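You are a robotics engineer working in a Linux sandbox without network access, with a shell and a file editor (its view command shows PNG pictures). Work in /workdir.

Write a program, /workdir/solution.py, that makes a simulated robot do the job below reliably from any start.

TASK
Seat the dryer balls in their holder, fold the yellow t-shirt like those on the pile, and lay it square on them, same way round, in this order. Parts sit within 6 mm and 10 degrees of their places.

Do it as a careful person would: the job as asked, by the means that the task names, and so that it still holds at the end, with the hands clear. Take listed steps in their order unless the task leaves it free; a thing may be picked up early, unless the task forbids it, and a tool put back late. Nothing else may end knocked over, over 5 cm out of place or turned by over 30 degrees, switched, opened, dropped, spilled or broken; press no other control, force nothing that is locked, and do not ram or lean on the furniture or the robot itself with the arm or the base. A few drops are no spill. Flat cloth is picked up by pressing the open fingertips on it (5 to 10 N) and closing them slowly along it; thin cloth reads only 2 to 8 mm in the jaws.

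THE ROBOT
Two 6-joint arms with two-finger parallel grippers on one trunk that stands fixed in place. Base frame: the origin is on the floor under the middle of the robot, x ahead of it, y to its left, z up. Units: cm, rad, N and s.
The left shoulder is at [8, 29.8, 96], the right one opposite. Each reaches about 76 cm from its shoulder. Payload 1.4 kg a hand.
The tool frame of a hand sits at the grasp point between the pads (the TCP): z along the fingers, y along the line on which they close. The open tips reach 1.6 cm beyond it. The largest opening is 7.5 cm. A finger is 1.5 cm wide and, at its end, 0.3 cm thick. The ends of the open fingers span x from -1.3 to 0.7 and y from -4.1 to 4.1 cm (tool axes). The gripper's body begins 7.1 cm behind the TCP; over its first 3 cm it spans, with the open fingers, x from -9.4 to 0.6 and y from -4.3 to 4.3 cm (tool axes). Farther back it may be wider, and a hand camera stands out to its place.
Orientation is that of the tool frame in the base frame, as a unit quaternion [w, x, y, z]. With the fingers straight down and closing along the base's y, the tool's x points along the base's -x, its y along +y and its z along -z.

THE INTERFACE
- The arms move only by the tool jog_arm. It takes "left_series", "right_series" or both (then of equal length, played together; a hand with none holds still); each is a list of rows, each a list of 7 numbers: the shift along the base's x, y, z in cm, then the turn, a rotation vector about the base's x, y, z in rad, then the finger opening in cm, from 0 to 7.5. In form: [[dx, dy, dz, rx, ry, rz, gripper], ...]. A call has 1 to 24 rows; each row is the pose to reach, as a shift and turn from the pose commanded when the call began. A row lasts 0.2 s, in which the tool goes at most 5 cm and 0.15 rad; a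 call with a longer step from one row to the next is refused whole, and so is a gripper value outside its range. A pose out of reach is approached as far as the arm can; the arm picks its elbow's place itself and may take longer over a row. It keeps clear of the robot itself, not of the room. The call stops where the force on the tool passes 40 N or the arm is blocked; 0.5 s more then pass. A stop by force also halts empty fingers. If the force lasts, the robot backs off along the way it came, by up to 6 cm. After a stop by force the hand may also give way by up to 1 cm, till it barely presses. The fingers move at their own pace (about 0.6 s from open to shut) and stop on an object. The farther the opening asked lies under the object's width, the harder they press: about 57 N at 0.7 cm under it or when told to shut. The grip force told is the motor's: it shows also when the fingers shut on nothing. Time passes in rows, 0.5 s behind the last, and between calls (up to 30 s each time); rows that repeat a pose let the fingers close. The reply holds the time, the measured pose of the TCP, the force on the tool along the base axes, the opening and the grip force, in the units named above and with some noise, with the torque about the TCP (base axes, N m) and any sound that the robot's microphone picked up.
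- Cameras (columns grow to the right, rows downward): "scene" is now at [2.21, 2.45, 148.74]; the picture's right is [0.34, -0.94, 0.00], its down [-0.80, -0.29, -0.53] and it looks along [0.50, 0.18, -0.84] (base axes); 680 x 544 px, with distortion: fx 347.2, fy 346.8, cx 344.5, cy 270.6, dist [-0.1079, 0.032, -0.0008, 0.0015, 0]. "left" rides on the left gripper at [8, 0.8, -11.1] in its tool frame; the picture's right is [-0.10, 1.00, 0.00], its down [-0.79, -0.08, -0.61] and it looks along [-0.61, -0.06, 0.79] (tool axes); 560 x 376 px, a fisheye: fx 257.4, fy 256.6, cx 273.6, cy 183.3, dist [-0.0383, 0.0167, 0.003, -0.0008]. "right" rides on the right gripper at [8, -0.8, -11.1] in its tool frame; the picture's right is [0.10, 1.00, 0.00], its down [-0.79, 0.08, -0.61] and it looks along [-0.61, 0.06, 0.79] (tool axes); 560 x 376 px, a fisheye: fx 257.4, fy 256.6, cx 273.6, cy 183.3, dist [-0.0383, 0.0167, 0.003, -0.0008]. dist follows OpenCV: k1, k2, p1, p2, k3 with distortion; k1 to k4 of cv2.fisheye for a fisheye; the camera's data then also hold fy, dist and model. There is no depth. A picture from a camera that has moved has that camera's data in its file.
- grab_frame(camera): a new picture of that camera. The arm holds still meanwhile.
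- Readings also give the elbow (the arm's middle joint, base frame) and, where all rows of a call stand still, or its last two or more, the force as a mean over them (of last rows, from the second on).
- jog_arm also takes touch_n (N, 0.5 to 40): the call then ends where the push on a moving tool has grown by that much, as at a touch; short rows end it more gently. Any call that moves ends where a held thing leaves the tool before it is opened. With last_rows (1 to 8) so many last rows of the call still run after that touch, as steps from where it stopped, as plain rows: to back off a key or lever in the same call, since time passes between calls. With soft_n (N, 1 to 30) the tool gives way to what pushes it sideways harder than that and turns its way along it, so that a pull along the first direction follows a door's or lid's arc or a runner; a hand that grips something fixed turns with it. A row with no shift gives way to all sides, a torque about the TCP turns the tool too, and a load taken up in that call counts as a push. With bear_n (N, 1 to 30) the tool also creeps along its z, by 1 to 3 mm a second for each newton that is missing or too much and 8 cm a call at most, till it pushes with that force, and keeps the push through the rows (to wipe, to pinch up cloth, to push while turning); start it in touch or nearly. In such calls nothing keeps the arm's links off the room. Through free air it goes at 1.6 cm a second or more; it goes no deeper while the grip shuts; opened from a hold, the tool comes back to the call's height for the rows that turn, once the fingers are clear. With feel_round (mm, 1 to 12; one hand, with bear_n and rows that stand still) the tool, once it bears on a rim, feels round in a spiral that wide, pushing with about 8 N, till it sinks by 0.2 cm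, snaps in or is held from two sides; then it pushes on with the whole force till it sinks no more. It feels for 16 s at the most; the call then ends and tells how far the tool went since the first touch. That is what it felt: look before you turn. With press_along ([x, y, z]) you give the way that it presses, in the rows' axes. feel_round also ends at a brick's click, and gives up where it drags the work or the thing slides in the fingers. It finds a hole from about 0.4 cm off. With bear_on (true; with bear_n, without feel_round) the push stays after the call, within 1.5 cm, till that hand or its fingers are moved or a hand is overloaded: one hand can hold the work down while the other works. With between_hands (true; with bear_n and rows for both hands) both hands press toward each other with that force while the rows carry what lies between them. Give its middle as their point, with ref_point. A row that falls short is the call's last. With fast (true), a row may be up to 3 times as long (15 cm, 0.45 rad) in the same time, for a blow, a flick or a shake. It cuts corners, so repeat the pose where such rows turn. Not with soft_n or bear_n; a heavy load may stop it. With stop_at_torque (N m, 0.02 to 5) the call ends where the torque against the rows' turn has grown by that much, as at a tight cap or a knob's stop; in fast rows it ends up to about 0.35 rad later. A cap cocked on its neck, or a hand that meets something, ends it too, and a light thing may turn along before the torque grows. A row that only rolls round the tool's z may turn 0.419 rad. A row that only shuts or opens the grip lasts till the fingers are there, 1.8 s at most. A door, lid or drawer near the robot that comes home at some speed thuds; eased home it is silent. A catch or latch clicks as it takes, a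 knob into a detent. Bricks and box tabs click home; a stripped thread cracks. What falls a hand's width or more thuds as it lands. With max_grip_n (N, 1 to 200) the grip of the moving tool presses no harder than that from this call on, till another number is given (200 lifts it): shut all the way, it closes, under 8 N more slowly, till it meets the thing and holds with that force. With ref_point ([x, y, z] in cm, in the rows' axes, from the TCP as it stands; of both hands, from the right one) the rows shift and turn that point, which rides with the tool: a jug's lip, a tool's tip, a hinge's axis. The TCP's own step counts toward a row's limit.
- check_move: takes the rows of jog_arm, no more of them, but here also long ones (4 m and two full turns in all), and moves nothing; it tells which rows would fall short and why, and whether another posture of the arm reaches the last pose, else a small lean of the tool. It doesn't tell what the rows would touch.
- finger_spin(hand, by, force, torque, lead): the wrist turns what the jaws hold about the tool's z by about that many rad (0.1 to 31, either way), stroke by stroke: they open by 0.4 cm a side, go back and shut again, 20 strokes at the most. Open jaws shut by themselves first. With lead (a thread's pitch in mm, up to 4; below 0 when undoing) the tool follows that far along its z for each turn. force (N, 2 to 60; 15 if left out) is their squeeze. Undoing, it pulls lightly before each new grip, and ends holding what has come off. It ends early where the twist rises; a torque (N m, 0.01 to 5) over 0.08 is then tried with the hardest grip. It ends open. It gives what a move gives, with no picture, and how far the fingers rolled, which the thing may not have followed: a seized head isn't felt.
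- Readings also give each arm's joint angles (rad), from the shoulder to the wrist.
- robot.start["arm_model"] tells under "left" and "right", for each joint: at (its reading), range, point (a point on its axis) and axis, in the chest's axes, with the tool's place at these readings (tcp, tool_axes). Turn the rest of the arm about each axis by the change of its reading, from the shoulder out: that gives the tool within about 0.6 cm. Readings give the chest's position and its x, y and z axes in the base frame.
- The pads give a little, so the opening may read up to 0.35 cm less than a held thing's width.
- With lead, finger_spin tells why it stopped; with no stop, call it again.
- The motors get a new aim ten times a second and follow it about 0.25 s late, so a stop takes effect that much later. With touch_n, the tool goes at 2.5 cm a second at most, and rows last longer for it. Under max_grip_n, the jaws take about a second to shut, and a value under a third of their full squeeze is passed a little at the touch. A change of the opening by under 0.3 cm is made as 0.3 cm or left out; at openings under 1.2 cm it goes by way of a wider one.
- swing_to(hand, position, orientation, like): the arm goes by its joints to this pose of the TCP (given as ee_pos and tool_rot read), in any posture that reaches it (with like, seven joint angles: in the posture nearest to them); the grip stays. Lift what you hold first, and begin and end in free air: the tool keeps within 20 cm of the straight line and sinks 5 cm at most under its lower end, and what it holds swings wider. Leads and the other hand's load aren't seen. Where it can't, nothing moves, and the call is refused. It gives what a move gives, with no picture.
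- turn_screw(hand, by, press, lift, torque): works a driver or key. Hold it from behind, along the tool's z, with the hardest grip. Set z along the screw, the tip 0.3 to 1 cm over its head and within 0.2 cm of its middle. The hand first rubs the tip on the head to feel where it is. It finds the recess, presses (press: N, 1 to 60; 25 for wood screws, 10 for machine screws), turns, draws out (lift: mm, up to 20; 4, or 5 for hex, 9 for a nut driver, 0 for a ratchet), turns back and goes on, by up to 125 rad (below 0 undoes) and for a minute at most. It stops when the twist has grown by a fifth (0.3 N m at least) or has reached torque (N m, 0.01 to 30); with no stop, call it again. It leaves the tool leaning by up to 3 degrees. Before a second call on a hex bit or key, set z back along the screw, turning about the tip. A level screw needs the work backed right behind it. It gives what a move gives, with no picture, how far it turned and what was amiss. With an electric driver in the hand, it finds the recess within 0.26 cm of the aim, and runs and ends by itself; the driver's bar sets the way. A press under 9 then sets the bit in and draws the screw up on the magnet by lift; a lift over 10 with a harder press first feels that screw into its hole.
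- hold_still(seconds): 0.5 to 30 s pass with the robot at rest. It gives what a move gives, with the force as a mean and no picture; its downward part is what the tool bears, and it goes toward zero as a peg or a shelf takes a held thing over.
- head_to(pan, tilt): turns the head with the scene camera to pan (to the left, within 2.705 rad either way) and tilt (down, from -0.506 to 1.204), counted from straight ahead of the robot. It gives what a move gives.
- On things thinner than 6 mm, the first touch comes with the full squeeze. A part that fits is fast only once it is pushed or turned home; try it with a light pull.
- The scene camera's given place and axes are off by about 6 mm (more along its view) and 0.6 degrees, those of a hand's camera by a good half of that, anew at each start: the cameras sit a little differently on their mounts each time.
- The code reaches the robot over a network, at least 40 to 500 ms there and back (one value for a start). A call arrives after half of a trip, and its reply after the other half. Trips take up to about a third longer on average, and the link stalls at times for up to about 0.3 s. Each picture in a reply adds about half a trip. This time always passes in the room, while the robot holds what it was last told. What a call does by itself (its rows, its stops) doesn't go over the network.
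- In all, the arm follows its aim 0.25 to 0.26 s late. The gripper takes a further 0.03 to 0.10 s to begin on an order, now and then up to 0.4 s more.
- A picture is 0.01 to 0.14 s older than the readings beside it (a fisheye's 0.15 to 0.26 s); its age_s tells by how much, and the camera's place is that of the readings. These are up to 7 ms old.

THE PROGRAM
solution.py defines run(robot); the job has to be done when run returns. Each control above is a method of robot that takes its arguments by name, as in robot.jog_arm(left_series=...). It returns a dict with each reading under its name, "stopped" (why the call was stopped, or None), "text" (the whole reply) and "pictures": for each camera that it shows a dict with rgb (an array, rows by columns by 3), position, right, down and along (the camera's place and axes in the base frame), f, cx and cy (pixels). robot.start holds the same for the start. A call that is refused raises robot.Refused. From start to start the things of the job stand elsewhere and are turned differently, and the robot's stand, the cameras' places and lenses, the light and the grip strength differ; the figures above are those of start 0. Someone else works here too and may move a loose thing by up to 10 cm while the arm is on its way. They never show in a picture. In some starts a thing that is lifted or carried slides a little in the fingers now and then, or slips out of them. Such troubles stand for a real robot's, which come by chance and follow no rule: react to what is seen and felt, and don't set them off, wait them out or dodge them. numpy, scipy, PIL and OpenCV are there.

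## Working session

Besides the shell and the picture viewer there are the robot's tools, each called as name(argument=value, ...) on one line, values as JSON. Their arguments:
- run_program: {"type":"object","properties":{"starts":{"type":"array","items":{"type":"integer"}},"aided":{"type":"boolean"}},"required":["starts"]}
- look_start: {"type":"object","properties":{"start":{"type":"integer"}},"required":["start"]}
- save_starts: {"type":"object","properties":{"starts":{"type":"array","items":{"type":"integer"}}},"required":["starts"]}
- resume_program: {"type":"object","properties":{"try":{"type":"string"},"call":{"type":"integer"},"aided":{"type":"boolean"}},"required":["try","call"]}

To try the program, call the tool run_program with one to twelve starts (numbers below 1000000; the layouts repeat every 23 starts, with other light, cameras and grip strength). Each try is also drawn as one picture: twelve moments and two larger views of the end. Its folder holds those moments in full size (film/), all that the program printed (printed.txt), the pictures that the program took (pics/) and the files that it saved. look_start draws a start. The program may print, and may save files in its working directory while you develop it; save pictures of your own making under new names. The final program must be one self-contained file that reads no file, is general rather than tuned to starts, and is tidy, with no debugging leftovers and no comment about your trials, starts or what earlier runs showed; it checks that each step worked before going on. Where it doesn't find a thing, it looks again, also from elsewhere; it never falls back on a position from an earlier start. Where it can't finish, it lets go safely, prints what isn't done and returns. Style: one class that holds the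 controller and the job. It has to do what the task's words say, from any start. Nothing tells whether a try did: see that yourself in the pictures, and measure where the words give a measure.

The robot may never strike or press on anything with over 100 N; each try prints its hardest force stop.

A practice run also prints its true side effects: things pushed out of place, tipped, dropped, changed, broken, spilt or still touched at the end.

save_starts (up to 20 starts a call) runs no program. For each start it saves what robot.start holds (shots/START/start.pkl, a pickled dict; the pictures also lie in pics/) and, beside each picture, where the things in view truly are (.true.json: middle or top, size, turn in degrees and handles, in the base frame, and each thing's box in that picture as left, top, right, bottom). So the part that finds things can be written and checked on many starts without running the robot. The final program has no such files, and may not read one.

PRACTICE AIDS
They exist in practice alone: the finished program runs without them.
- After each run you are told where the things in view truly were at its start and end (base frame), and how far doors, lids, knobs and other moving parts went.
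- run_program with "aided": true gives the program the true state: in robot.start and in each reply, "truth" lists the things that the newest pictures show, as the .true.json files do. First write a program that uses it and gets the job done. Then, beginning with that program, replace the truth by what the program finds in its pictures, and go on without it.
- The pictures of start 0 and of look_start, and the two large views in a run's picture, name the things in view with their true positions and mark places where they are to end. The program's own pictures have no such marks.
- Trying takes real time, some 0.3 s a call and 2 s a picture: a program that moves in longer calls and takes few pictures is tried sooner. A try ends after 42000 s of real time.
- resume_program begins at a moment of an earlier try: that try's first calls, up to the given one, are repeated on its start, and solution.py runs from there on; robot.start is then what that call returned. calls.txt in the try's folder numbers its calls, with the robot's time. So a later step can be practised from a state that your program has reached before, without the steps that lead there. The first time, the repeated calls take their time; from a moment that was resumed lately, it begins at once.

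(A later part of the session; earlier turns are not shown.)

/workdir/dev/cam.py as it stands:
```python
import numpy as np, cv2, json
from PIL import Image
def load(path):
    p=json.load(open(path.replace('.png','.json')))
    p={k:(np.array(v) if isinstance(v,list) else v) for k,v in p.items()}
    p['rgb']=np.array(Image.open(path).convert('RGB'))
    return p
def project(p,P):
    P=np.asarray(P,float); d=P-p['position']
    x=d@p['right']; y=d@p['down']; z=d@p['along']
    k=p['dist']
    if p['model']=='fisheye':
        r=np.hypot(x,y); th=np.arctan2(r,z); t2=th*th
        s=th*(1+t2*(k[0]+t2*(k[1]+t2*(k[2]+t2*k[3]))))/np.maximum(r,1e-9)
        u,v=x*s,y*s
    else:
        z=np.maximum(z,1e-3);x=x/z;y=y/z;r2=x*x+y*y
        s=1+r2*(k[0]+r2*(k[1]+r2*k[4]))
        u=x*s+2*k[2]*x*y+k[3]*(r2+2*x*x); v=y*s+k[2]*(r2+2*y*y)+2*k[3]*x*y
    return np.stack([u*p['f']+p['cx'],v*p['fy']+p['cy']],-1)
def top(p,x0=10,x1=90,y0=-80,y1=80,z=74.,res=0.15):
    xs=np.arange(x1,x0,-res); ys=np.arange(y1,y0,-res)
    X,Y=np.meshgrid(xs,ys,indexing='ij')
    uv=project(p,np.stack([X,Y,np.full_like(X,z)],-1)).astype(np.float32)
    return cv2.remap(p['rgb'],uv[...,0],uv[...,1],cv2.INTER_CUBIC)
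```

```bash
cd /workdir; cat dev/stage.py dev/sheet.py dev/big.py dev/log.sh; ls runs/033_start280 runs/033_start280/pics | head -120; diff src_v3/d_job.py src/d_job.py | head -220
```

```text
"""stage.py cols run... : the parked-arm scene pictures (LOOKs) of the shirt, centred on the lane"""
import sys,glob,os,re
sys.path.insert(0,'/workdir/dev')
from cam import *
S=int(os.environ.get('S',220)); D=float(os.environ.get('D',66)); cols=int(sys.argv[1]); rows=[]
for a in sys.argv[2:]:
    r,*f=a.split(':'); d=glob.glob(f'/workdir/runs/{r}*')[0]; log=open(d+'/log.txt').read()
    lane=float(re.search(r'LANE (\S+)',log)[1]); T=[float(t) for t in re.findall(r'LOOK (\S+)',log)]
    ps=sorted(glob.glob(d+'/pics/*_scene.png')); import json
    calls=[l for l in open(d+'/calls.txt')]
    # scene pictures that follow a LOOK time
    ts=[float(l.split()[1]) for l in calls if 'grab_frame' in l]
    ps=sorted(p for p in glob.glob(d+'/pics/*.png') if not os.path.basename(p).startswith('000')); ts=ts[len(ts)-len(ps):]
    ts,ps=zip(*[(t,p) for t,p in zip(ts,ps) if 'scene' in p])
    pick=sorted({min(range(len(ts)),key=lambda k:abs(ts[k]-t-0.3)+(9 if ts[k]<t-0.06 else 0)) for t in T})
    if f: pick=eval('pick['+f[0].replace('..',':')+']')
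    ims=[]
    for k in pick[:cols]:
        im=top(load(ps[k]),x0=49-D/2,x1=49+D/2,y0=lane-D/2,y1=lane+D/2,res=D/S,z=74.5)[:S,:S].copy()
        cv2.putText(im,os.path.basename(d).replace('start','')+' '+os.path.basename(ps[k])[:3],(3,11),0,0.38,(255,0,0),1); ims.append(im)
    rows.append(np.hstack(ims+[ims[0]*0]*(cols-len(ims))))
Image.fromarray(np.vstack(rows)).save('/tmp/a.png')
"""sheet.py xc yc D cols run[:first] ... : all scene pictures of these runs"""
import sys,glob,os,subprocess
args=[]
for a in sys.argv[5:]:
    r,*f=a.split(':'); r=os.path.basename(glob.glob(f'/workdir/runs/{r}*')[0]) if '_' not in r else r
    ns=[int(os.path.basename(p)[:3]) for p in sorted(glob.glob(f'/workdir/runs/{r}/pics/*_scene.png'))]
    if f: ns=eval('ns['+f[0].replace('..',':')+']')
    if ns: args.append(r+':'+','.join(map(str,ns)))
subprocess.run(['python3','/workdir/dev/big.py']+sys.argv[1:5]+args)
"""big.py xc yc D cols run:idx ... : rectified scene pictures"""
import sys,os
sys.path.insert(0,'/workdir/dev')
from cam import *
xc,yc,D=map(float,sys.argv[1:4]); cols=int(sys.argv[4]); S=int(os.environ.get('S',360)); Z=float(os.environ.get('Z',74.5)); ims=[]
for a in sys.argv[5:]:
    r,ns=a.split(':')
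    for n in ns.split(','):
        im=top(load(f'/workdir/runs/{r}/pics/{int(n):03d}_scene.png'),x0=xc-D/2,x1=xc+D/2,y0=yc-D/2,y1=yc+D/2,res=D/S,z=Z)[:S,:S].copy()
        for g in range(-100,101,10):
            k=int((xc+D/2-g)*S/D); cv2.line(im,(0,k),(5,k),(255,0,0)); cv2.putText(im,str(g),(6,k+3),0,0.3,(255,0,0))
            k=int((yc+D/2-g)*S/D); cv2.line(im,(k,S-5),(k,S),(255,0,0)); cv2.putText(im,str(g),(k-6,S-7),0,0.3,(255,0,0))
        cv2.putText(im,r.replace('start','')+' '+n,(35,12),0,0.4,(255,0,0),1); ims.append(im)
while len(ims)%cols: ims.append(ims[0]*0)
Image.fromarray(np.vstack([np.hstack(ims[i:i+cols]) for i in range(0,len(ims),cols)])).save('/tmp/a.png')
#!/bin/bash
# log.sh run pattern
for d in /workdir/runs/$1*; do echo "== $(basename $d)"; sed 's/np.float64//g; s/array//g; s/  */ /g' $d/log.txt | grep -E "$2" | cut -c1-${W:-170}; done
runs/033_start280:
calls.txt
film
film.png
log.txt
pics
printed.txt
solution.py

runs/033_start280/pics:
000_left.json
000_left.png
000_right.json
000_right.png
000_scene.json
000_scene.png
003_scene.json
003_scene.png
005_scene.json
005_scene.png
007_left.json
007_left.png
012_left.json
012_left.png
017_scene.json
017_scene.png
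019_left.json
019_left.png
024_left.json
024_left.png
029_scene.json
029_scene.png
031_right.json
031_right.png
041_scene.json
041_scene.png
043_left.json
043_left.png
048_left.json
048_left.png
053_scene.json
053_scene.png
054_scene.json
054_scene.png
055_scene.json
055_scene.png
063_scene.json
063_scene.png
069_left.json
069_left.png
070_right.json
070_right.png
080_scene.json
080_scene.png
085_left.json
085_left.png
086_right.json
086_right.png
092_scene.json
092_scene.png
097_left.json
097_left.png
098_right.json
098_right.png
104_scene.json
104_scene.png
109_scene.json
109_scene.png
112_scene.json
112_scene.png
116_left.json
116_left.png
120_scene.json
120_scene.png
122_scene.json
122_scene.png
126_scene.json
126_scene.png
130_right.json
130_right.png
134_scene.json
134_scene.png
138_scene.json
138_scene.png
142_left.json
142_left.png
149_right.json
149_right.png
152_scene.json
152_scene.png
154_scene.json
154_scene.png
157_scene.json
157_scene.png
158_scene.json
158_scene.png
162_right.json
162_right.png
165_scene.json
165_scene.png
167_scene.json
167_scene.png
169_scene.json
169_scene.png
171_scene.json
171_scene.png
173_scene.json
173_scene.png
175_scene.json
175_scene.png
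177_scene.json
177_scene.png
181_scene.json
181_scene.png
166c166
<             self.release(HANDS, (-2, 2))
---
>             self.release(HANDS, (-2, 0), 2)
182c182
<             self.release(HANDS, (0, 2.5))
---
>             self.release(HANDS, apart=2.5)
196,202c196,197
<         for hand, path in (poses or {}).items():
<             tip, rot = path[-1]
<             arc = [(tip + vec(-back, -SIDE[hand] * inward, rise), rot)
<                    for back, inward, rise in ((0.4, 1.3, 2.4), (1.4, 4.6, 3.6), (2.4, 7.8, 2.6), (2.8, 9.2, 1))]
<             self.draw({hand: arc}, 0, None, 2)
<             self.look()  #DBG
<             self.release([hand], (0.5, -1))
---
>         if poses:
>             self.release(HANDS, (1, 0), 2)
227,258c222,250
<     def fold_side(self, frame, hand):
<         """Draws the sleeve over the back and steers it till that side's fold lies straight and true."""
<         mirror = vec(1, -SIDE[hand])
<         outline = self.in_frame(frame, self.shirt.outline) * mirror
<         free = norm(self.shirt.outline[:, None] - self.obstacles[:, :2]).min(1) > 2.2
<         cuff = self.outermost(outline[free & (outline[:, 0] > 16)], vec(0, 1), 0.9)
<         spot = self.inside(placed(cuff * mirror, frame.origin, frame.yaw), 0.9)
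<         a, b = self.in_frame(frame, spot) * mirror
<         end = min(19.5 - b, 3)
<         middle, radius = (b + end) / 2, (b - end) / 2
<         route = [(a - t / 260, middle + radius * toward(t)[0], 0.8 + 0.9 * radius * toward(t)[1])
<                  for t in (35, 80, 130)] + [(a - 0.7, end, 2.6), (a - 0.7, end, 2)]
<         route = [at(spot, TABLE)] + [at(placed(point[:2] * mirror, frame.origin, frame.yaw), TABLE + point[2])
<                                      for point in np.array(route)]
<         turns = [leaning(tilt, 0) for tilt in (0, 7, 21, 35, 42, 42)]
<         note('SLEEVE', hand, a, b)  #DBG
<         poses = self.grasp({hand: route}, {hand: frame.yaw - 180}, turns, span=15)
<         if poses is None:
<             return
<         held, moved = self.draw(poses, 0, -1, 3.2), np.zeros(2)
<         for _ in range(5):
<             line = self.fold_line(frame, hand) if held else None
<             if line is None or (line - FOLD_LINE < (0.5, 0.4)).all():
<                 break
<             at_hem, at_sleeve = np.maximum(line - FOLD_LINE, 0)
<             step = np.clip((0.55 * at_hem - 0.2 * at_sleeve, 0.3 * at_hem - 1.8 * at_sleeve), (0, -2), (1.5, 0))
<             moved = np.clip(moved + step, -5, 4.5)
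<             held = self.draw(poses, -2, -1, 1.2, placed(moved * mirror, 0, frame.yaw))
<         if held:
<             self.draw(poses, -1, None, 1.2, placed(moved * mirror, 0, frame.yaw))
<         note('  moved', moved)  #DBG
<         self.release([hand], (0, -1.7))
---
>     def sleeve_spot(self, frame, side, hand):
>         """The outermost place on that side's sleeve which the hand is free to pinch."""
>         spots = self.shirt.xy[self.shirt.depth > 1.5][::3]
>         a, b = (self.in_frame(frame, spots) * (1, -SIDE[side])).T
>         free = (distance(hand, spots) < 64) & (spots[:, 0] > self.edge + 2.5) & (a > 22)
>         free &= norm(spots[:, None] - self.obstacles[::2, :2]).min(1) > 3.5
>         return self.outermost(spots[free], placed((0, -SIDE[side]), 0, frame.yaw), 0.3)
> 
>     def fold_side(self, frame, side):
>         """Folds one side in, with one hand at the corner of the hem and the other at the sleeve."""
>         mirror = vec(1, -SIDE[side])
>         corner = vec(1.5, self.side_edge(frame, side, 3, 6) - 2) * mirror
>         corner = self.inside(placed(corner, frame.origin, frame.yaw), 1.4)
>         far = min(HANDS, key=lambda hand: distance(hand, corner))
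>         spots = {far: corner, OTHER[far]: self.sleeve_spot(frame, side, OTHER[far])}
>         routes = {}
>         for hand, spot in spots.items():
>             a, b = self.in_frame(frame, spot) * mirror
>             flap = b - FOLD_LINE
>             end = FOLD_LINE + 0.7 - 0.78 * flap
>             route = arc(b, end, 0.87 - 0.02 * flap, (35, 80, 130)) + [(end, 1.2 + 0.1 * flap)]
>             routes[hand] = [at(spot, TABLE)] + [at(placed((a - 0.2, b) * mirror, frame.origin, frame.yaw), TABLE + z)
>                                                 for b, z in route]
>             note('SIDE', side, hand, a, b, end)  #DBG
>         poses = self.grasp(routes, {hand: azimuth(hand, spot) for hand, spot in spots.items()}, width=3.2)
>         if poses:
>             self.draw(poses, 0, None, 3)
>             self.look()  #DBG
>             self.release(HANDS, placed((0, -1.2) * mirror, 0, frame.yaw))
262c254,255
<         for hand in HANDS:
---
>         order = HANDS if self.lane < 0 else HANDS[::-1]
>         for k, side in enumerate(order):
264,265c257,258
<                 frame = self.axis_frame()
<                 if self.side_edge(frame, hand, 18, 32) < FOLD_LINE[1] + 4:
---
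>                 frame = self.body_frame(order[k:])
>                 if self.side_edge(frame, side, 18, 32) < FOLD_LINE + 4:
268,269c261,262
<                     raise RuntimeError('a sleeve of the t-shirt does not fold in')
<                 self.fold_side(frame, hand)
---
>                     raise RuntimeError('a side of the t-shirt does not fold in')
>                 self.fold_side(frame, side)
273,308c266,273
<         """Where to pinch the strip on either side of its collar, as a and b."""
<         a, b = self.in_frame(frame, self.shirt.points).T
<         return {hand: vec(a[abs(b + 6.1 * SIDE[hand]) < 0.5].max(initial=0) - 1.0, -6.1 * SIDE[hand]) for hand in HANDS}
< 
<     def push_strip(self, frame, way):
<         """Presses on the strip and slides it that far away from the table's edge."""
<         middle = placed((frame.length / 2, 0), frame.origin, frame.yaw)
<         hand = min(HANDS, key=lambda h: distance(h, middle))
<         start = at(middle + self.shift_of(hand), TABLE)
<         end = start + vec(way, 0, 0)
<         rot = self.grip_rot(hand, end, 0)
<         note('PUSH', hand, start, way, tilt_of(rot))  #DBG
<         self.move({hand: self.travel(hand, start + 8 * UP, rot, 7.5) + [(start + 3.5 * UP, rot, None, 3)]})
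<         self.touch_down({hand: start + 0.5 * UP})
<         depth = self.tip(hand)[2] - TABLE - 0.8 * np.interp(distance(hand, start), *PRESS_DEPTH)
<         self.move({hand: [(start + depth * UP, None, None, 0.7), (end + depth * UP, None, None, 1),
<                           (end + 3 * UP, None, None, 1.5), self.pose(hand, end + 8 * UP, rot)]})
<         self.park(hand)
< 
<     def take_shoulders(self, routes, yaw):
<         """Pinches the strip with one upright hand after the other, each leaning out to make room."""
<         poses = {}
<         for hand, route in routes.items():
<             inward = yaw + 90 * SIDE[hand]
<             turns = [Rot.identity()] + [leaning(28, inward)] * (len(route) - 1)
<             for _ in range(2):
<                 held = self.grasp({hand: route}, {hand: wrap(inward)}, turns, width=3.2, span=0)
<                 if held:
<                     break
<             else:
<                 self.release(poses)
<                 return None
<             if not poses:
<                 self.draw({hand: [(at(self.tip(hand), TABLE + 3), orient(inward, 48))]}, 0, None, 2)
<             poses.update(held)
<         return poses
---
>         """Where to pinch the strip on either side of its collar."""
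>         spots = {}
>         for hand in HANDS:
>             b = np.clip(self.side_edge(frame, hand, frame.length - 6, frame.length - 3) - 2.4, 5.2, 6.5)
>             deep = self.in_frame(frame, self.shirt.xy[self.shirt.depth > 1.5])
>             deep = deep[(abs(deep[:, 1] + SIDE[hand] * b) < 0.2) | (deep[:, 0] < 20)]
>             spots[hand] = placed(deep[deep[:, 0].argmax()], frame.origin, frame.yaw)
>         return spots
312,316c277,283
<         grips = self.shoulder_spots(frame)
<         nearest = placed(list(grips.values()), frame.origin, frame.yaw)[:, 0].min()
<         if nearest < self.edge + 2.2:
<             return self.push_strip(frame, self.edge + 3.7 - nearest)
<         pull = max(0, min(frame.origin[0] - 57, nearest - 23, frame.origin[0] - self.edge - 23))
---
>         nearest = frame.origin[0] - SHIRT_LENGTH + 2.5
>         short = max(self.edge + 2.5, 29) - nearest
>         if short > 0:
>             middle = placed((16, 0), frame.origin, frame.yaw)
>             hand = min(HANDS, key=lambda h: distance(h, middle))
>             return self.slide({hand: middle}, {hand: frame.yaw - 180}, -(short + 1.5) * toward(frame.yaw))
>         pull = max(0, min(frame.origin[0] - 57, nearest - 24, frame.origin[0] - self.edge - 23))
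318c285,286
<         for hand, (start, b) in grips.items():
---
>         for hand, spot in self.shoulder_spots(frame).items():
>             start, b = self.in_frame(frame, spot)
320,326c288,294
<             centre, radius = (start + pull + end) / 2, (start + pull - end) / 2
<             route = [(start, b, 0), (start + min(pull, 1.5) - 0.5, taut, 4), (start + pull - 2.2, taut, 8)]
<             route += [(centre + radius * toward(t)[0], taut, 0.8 + 0.85 * radius * toward(t)[1])
<                       for t in (60, 90, 120, 150)] + [(end, taut, 2.6)]
<             routes[hand] = [at(placed(point[:2], frame.origin, frame.yaw), TABLE + point[2]) for point in route]
<         note('HALF', frame.length, 'pull', pull, grips)  #DBG
<         poses = self.take_shoulders(routes, frame.yaw)
---
>             route = [(start + min(pull, 1.5) - 0.5, 4), (start + pull - 2.2, 7)]
>             route += arc(start + pull, end, 0.6, (60, 90, 120, 150)) + [(end, 2.6)]
>             routes[hand] = [at(spot, TABLE)] + [at(placed((a, taut), frame.origin, frame.yaw), TABLE + z)
>                                                 for a, z in route]
>             note('HALF', hand, frame.length, 'pull', pull, start, b)  #DBG
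>         turns = [leaning(-tilt, 0) for tilt in (0, 10, 18, 18, 12, 6, 0, 0)]
>         poses = self.grasp(routes, {hand: frame.yaw - 180 - 40 * SIDE[hand] for hand in HANDS}, turns, 3.2, 15)
```

```bash
cd /workdir; S=190 D=62 python3 dev/stage.py 8 033_start276:3.. 033_start280:3.. 033_start282:3.. 033_start284:3.. 033_start285:3.. 033_start286:3..; cp /tmp/a.png /tmp/b.png; S=190 D=62 python3 dev/stage.py 8 033_start288:3.. 033_start289:3.. 033_start290:3.. 033_start292:3.. 033_start295:3.. 033_start297:3..
```

```text
(no output)
```

View /tmp/b.png

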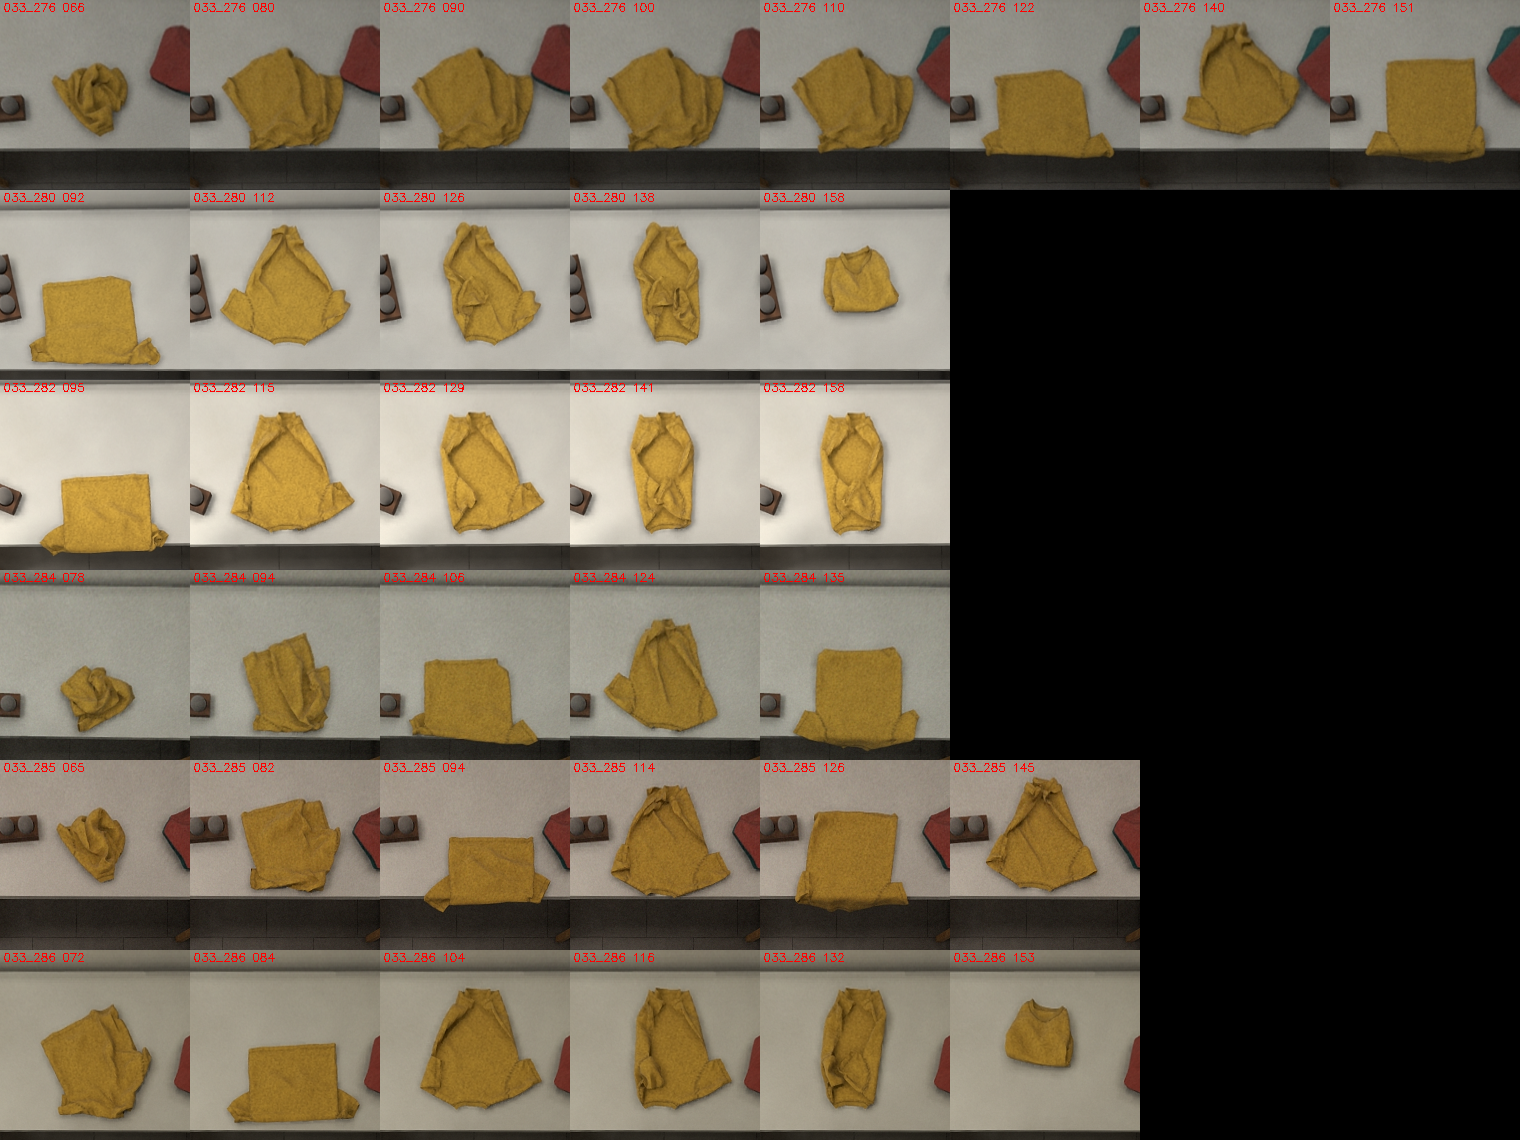

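View /tmp/a.png

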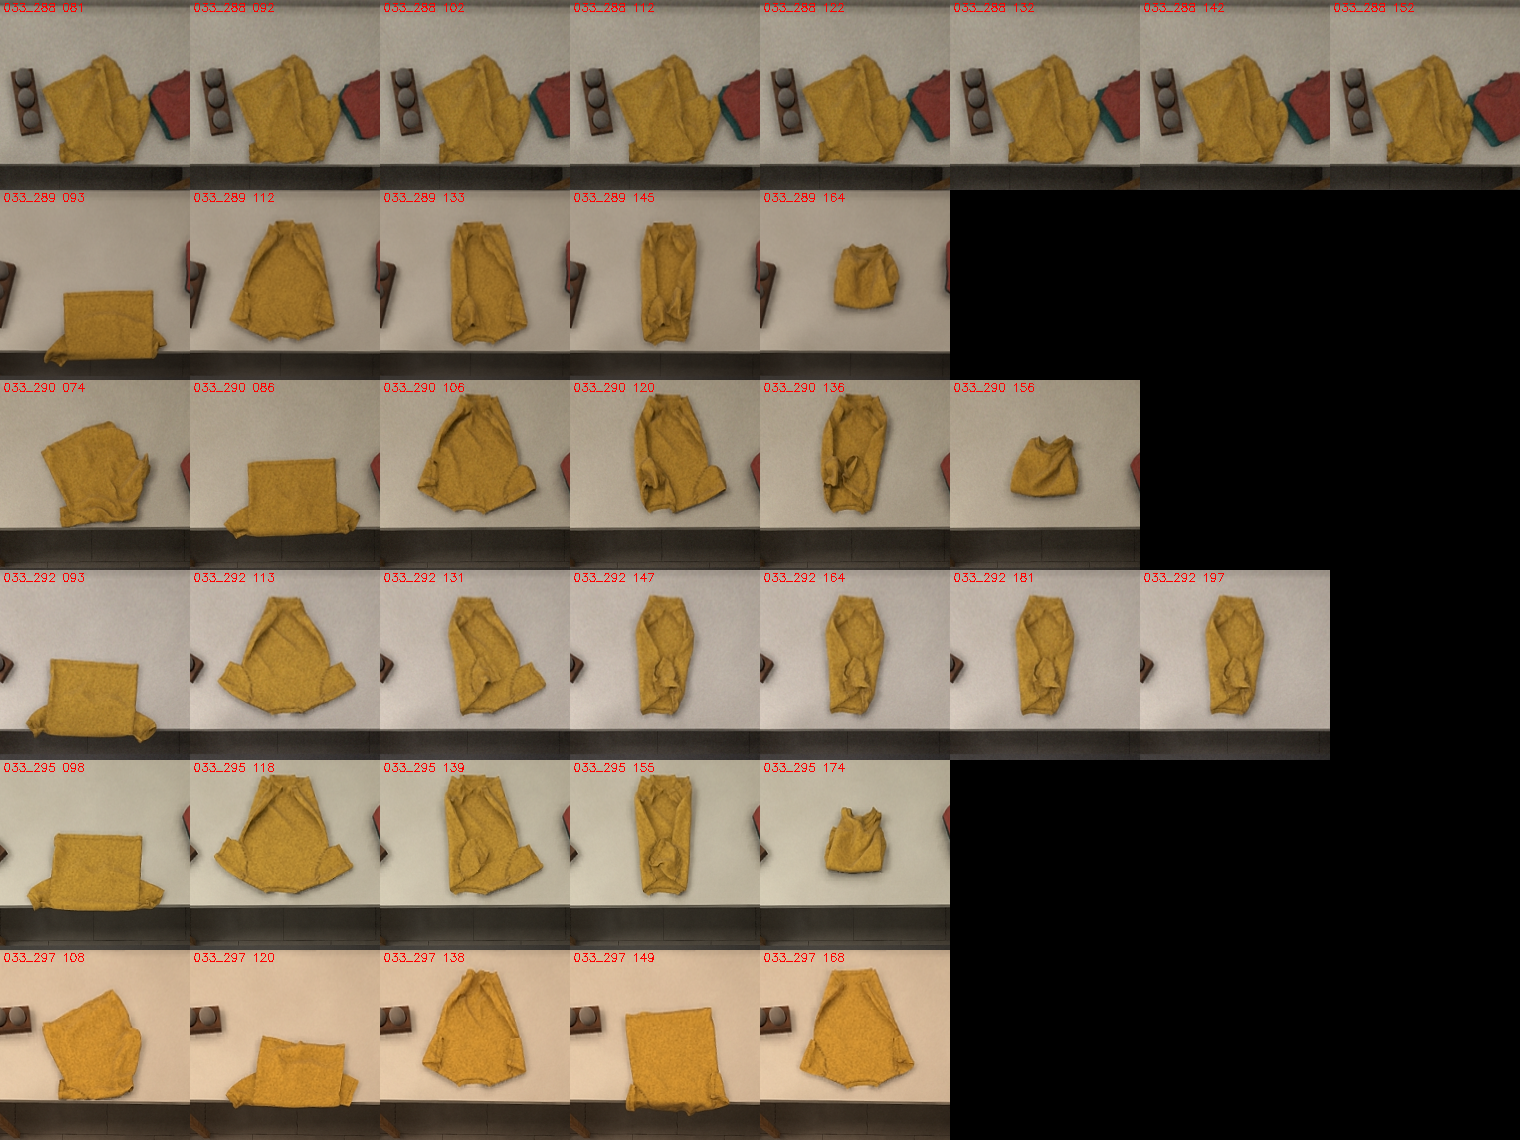

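```bash
cd /workdir; ls runs | tr '\n' ' '; S=250 python3 dev/sheet.py 48 -2 56 6 015_start85:-6.. 018_start85:-6.. 020_start85:-6.. 038_start85:-6..
```

```text
002_start1 004_start7 005_start7 006_start0 006_start1 006_start10 006_start11 006_start12 006_start2 006_start3 006_start4 006_start5 006_start6 006_start8 006_start9 007_start103 007_start11 007_start126 007_start34 007_start57 007_start80 008_start103 008_start11 008_start126 008_start34 008_start57 008_start80 009_start30 009_start36 009_start37 009_start38 009_start39 009_start40 009_start41 009_start42 009_start43 009_start44 009_start45 010_start57 011_start57 012_start11 013_start103 013_start11 013_start126 013_start34 013_start57 013_start80 014_start108 014_start131 014_start16 014_start39 014_start62 014_start85 015_start108 015_start131 015_start16 015_start39 015_start62 015_start85 016_start108 016_start131 016_start16 016_start39 016_start62 016_start85 017_start85 018_start85 019_start85 020_start85 021_start85 022_start85 023_start85 024_start85 025_start232 025_start233 025_start237 025_start240 025_start246 025_start249 026_start85 027_start85 028_start85 029_start85 030_start253 030_start254 030_start255 030_start257 030_start258 030_start261 030_start262 030_start263 030_start265 030_start268 030_start269 030_start273 031_start0 031_start1 031_start10 031_start11 031_start2 031_start3 031_start4 031_start5 031_start6 031_start7 031_start8 031_start9 032_start2 032_start3 032_start4 033_start276 033_start280 033_start282 033_start284 033_start285 033_start286 033_start288 033_start289 033_start290 033_start292 033_start295 033_start297 034_start85 035_start85 036_start85 037_start85 038_start85 039_start0 039_start1 039_start2 039_start3 039_start4 039_start5 039_start6 039_start7 
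```

View /tmp/a.png

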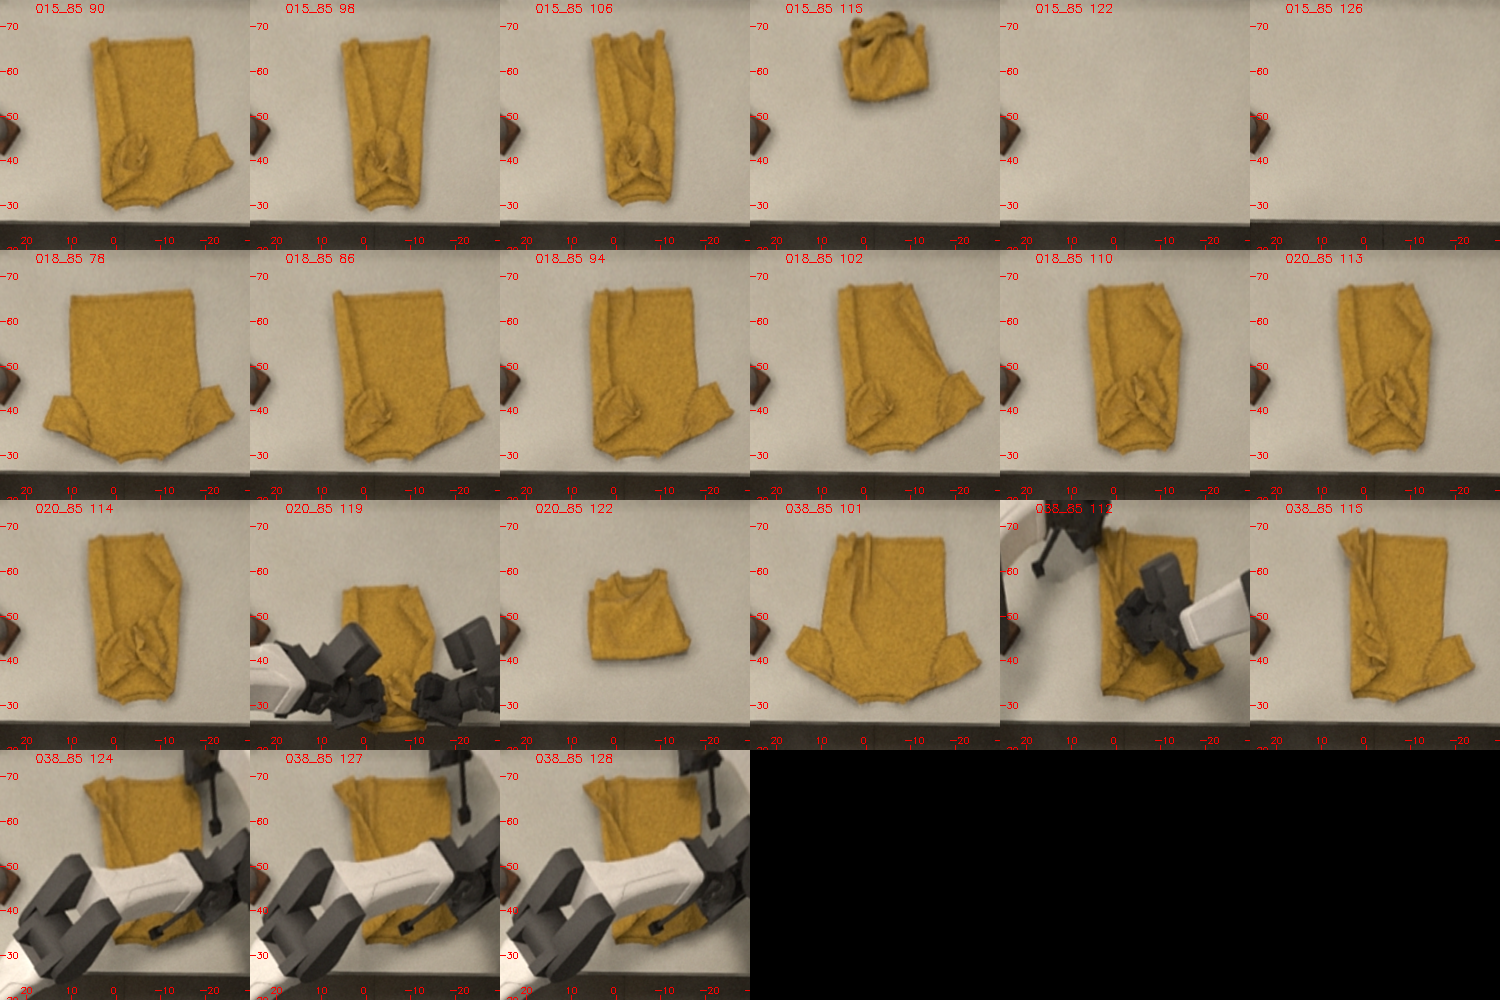

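```bash
cd /workdir; S=220 python3 dev/sheet.py 48 -2 52 7 015_start16:-9..-2 015_start39:-9..-2 015_start62:-9..-2 015_start108:-9..-2 015_start131:-9..-2; cp /tmp/a.png /tmp/b.png; S=220 python3 dev/sheet.py 48 -2 52 7 016_start16:-9..-2 016_start39:-9..-2 016_start62:-9..-2 016_start108:-9..-2 016_start131:-9..-2; grep -n "def fold_side" -A32 runs/015_start85/solution.py | head -90
```

```text
(no output)
```

View /tmp/b.png

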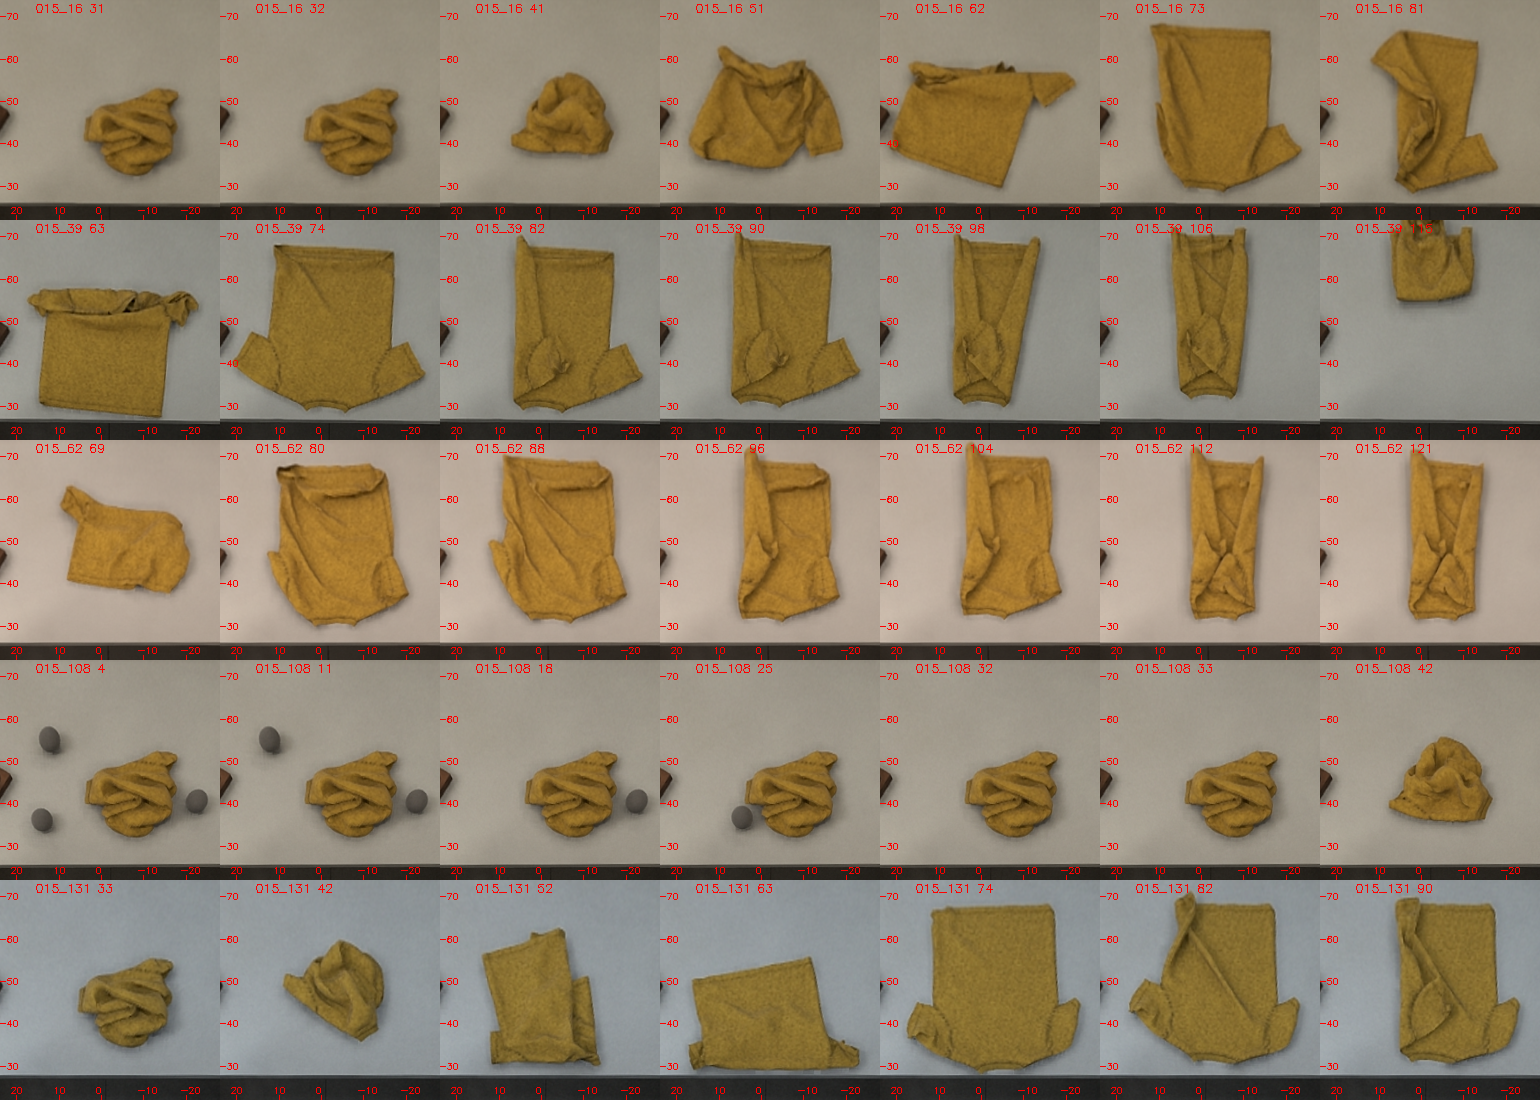

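View /tmp/a.png

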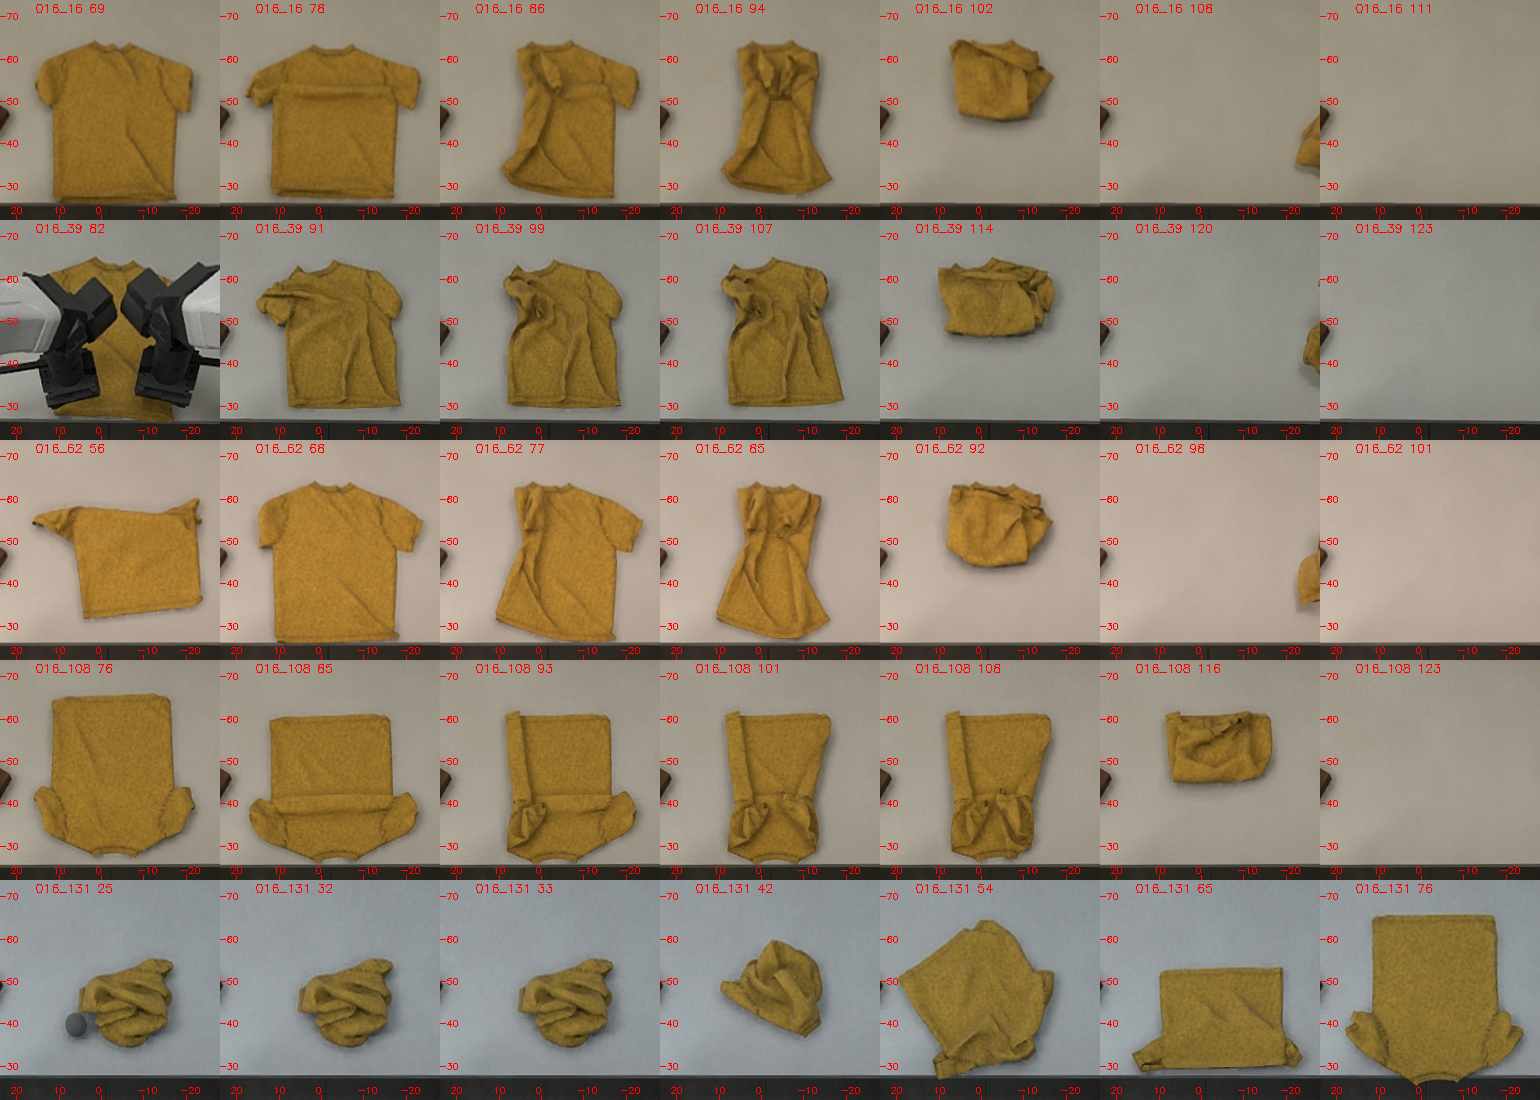

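```bash
cd /workdir; S=190 D=56 python3 dev/stage.py 8 025_start232:3.. 025_start233:3.. 025_start237:3.. 025_start240:3.. 025_start246:3.. 025_start249:3..; cp /tmp/a.png /tmp/b.png; S=170 D=56 python3 dev/stage.py 9 030_start253:3.. 030_start254:3.. 030_start255:3.. 030_start257:3.. 030_start258:3.. 030_start261:3..;  cp /tmp/a.png /tmp/c.png; S=170 D=56 python3 dev/stage.py 9 030_start262:3.. 030_start263:3.. 030_start265:3.. 030_start268:3.. 030_start269:3.. 030_start273:3..; grep -n "def fold_sleeve" -A36 runs/015_start85/solution.py | head -60;  grep -n "def fold_side(" -A45 src_v2/d_job.py
```

```text
232:    def fold_side(self, frame, hand):
233-        """Draws the sleeve over the back and steers it till that side's fold lies straight and true."""
234-        mirror = vec(1, -SIDE[hand])
235-        outline = self.in_frame(frame, self.shirt.outline) * mirror
236-        cuff = self.outermost(outline[outline[:, 0] > 16], vec(0, 1), 0.9)
237-        spot = self.inside(placed(cuff * mirror, frame.origin, frame.yaw), 0.9)
238-        a, b = self.in_frame(frame, spot) * mirror
239-        end = min(21.5 - b, 3)
240-        middle, radius = (b + end) / 2, (b - end) / 2
241-        route = [(a - t / 260, middle + radius * toward(t)[0], 0.8 + 0.9 * radius * toward(t)[1])
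242-                 for t in (35, 80, 130)] + [(a - 0.7, end, 2.6), (a - 0.7, end, 2)]
243-        route = [at(spot, TABLE)] + [at(placed(point[:2] * mirror, frame.origin, frame.yaw), TABLE + point[2])
244-                                     for point in np.array(route)]
245-        turns = [leaning(tilt, 0) for tilt in (0, 7, 21, 35, 42, 42)]
246-        note('SLEEVE', hand, a, b)  #DBG
247-        poses = self.grasp({hand: route}, {hand: frame.yaw - 180}, turns, span=15)
248-        if poses is None:
249-            return
250-        held, moved = self.draw(poses, 0, -1, 3.2), np.zeros(2)
251-        for _ in range(6):
252-            line = self.fold_line(frame, hand) if held else None
253-            if line is None or (line - FOLD_LINE < (0.5, 0.4)).all():
254-                break
255-            at_hem, at_sleeve = np.maximum(line - FOLD_LINE, 0)
256-            step = np.clip((0.55 * at_hem - 0.2 * at_sleeve, 0.3 * at_hem - 1.8 * at_sleeve), (0, -2), (1.5, 0))
257-            moved = np.clip(moved + step, -8, 5)
258-            held = self.draw(poses, -2, -1, 1.2, placed(moved * mirror, 0, frame.yaw))
259-        if held:
260-            self.draw(poses, -1, None, 1.2, placed(moved * mirror, 0, frame.yaw))
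261-        note('  moved', moved)  #DBG
262-        self.release([hand], {hand: (0, -1.7 * SIDE[hand])})
263-
264-    def fold_sides(self, frame):
265-        """Folds both sides in, so that a straight strip is left."""
266-        self.aim_at_collar(frame)
267-        for hand, other in (HANDS, HANDS[::-1]):
268-            anchor = self.side_marks(frame, other)
269-            for _ in range(3):
270-                if self.side_edge(frame, hand, 18, 32) > FOLD_LINE[1] + 4:
271-                    self.fold_side(frame, hand)
272-                    self.follow(frame, other, anchor)
273-            if self.side_edge(frame, hand, 18, 32) > FOLD_LINE[1] + 4:
274-                raise RuntimeError('a sleeve of the t-shirt does not fold in')
275-
276-    def strip_frame(self):
277-        frame = self.packet_frame(180)Traceback (most recent call last):
  File "/workdir/dev/stage.py", line 21, in <module>
    rows.append(np.hstack(ims+[ims[0]*0]*(cols-len(ims))))
                               ~~~^^^
IndexError: list index out of range
Traceback (most recent call last):
  File "/workdir/dev/stage.py", line 8, in <module>
    lane=float(re.search(r'LANE (\S+)',log)[1]); T=[float(t) for t in re.findall(r'LOOK (\S+)',log)]
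               ~~~~~~~~~~~~~~~~~~~~~~~~~~~~^^^
TypeError: 'NoneType' object is not subscriptable
```

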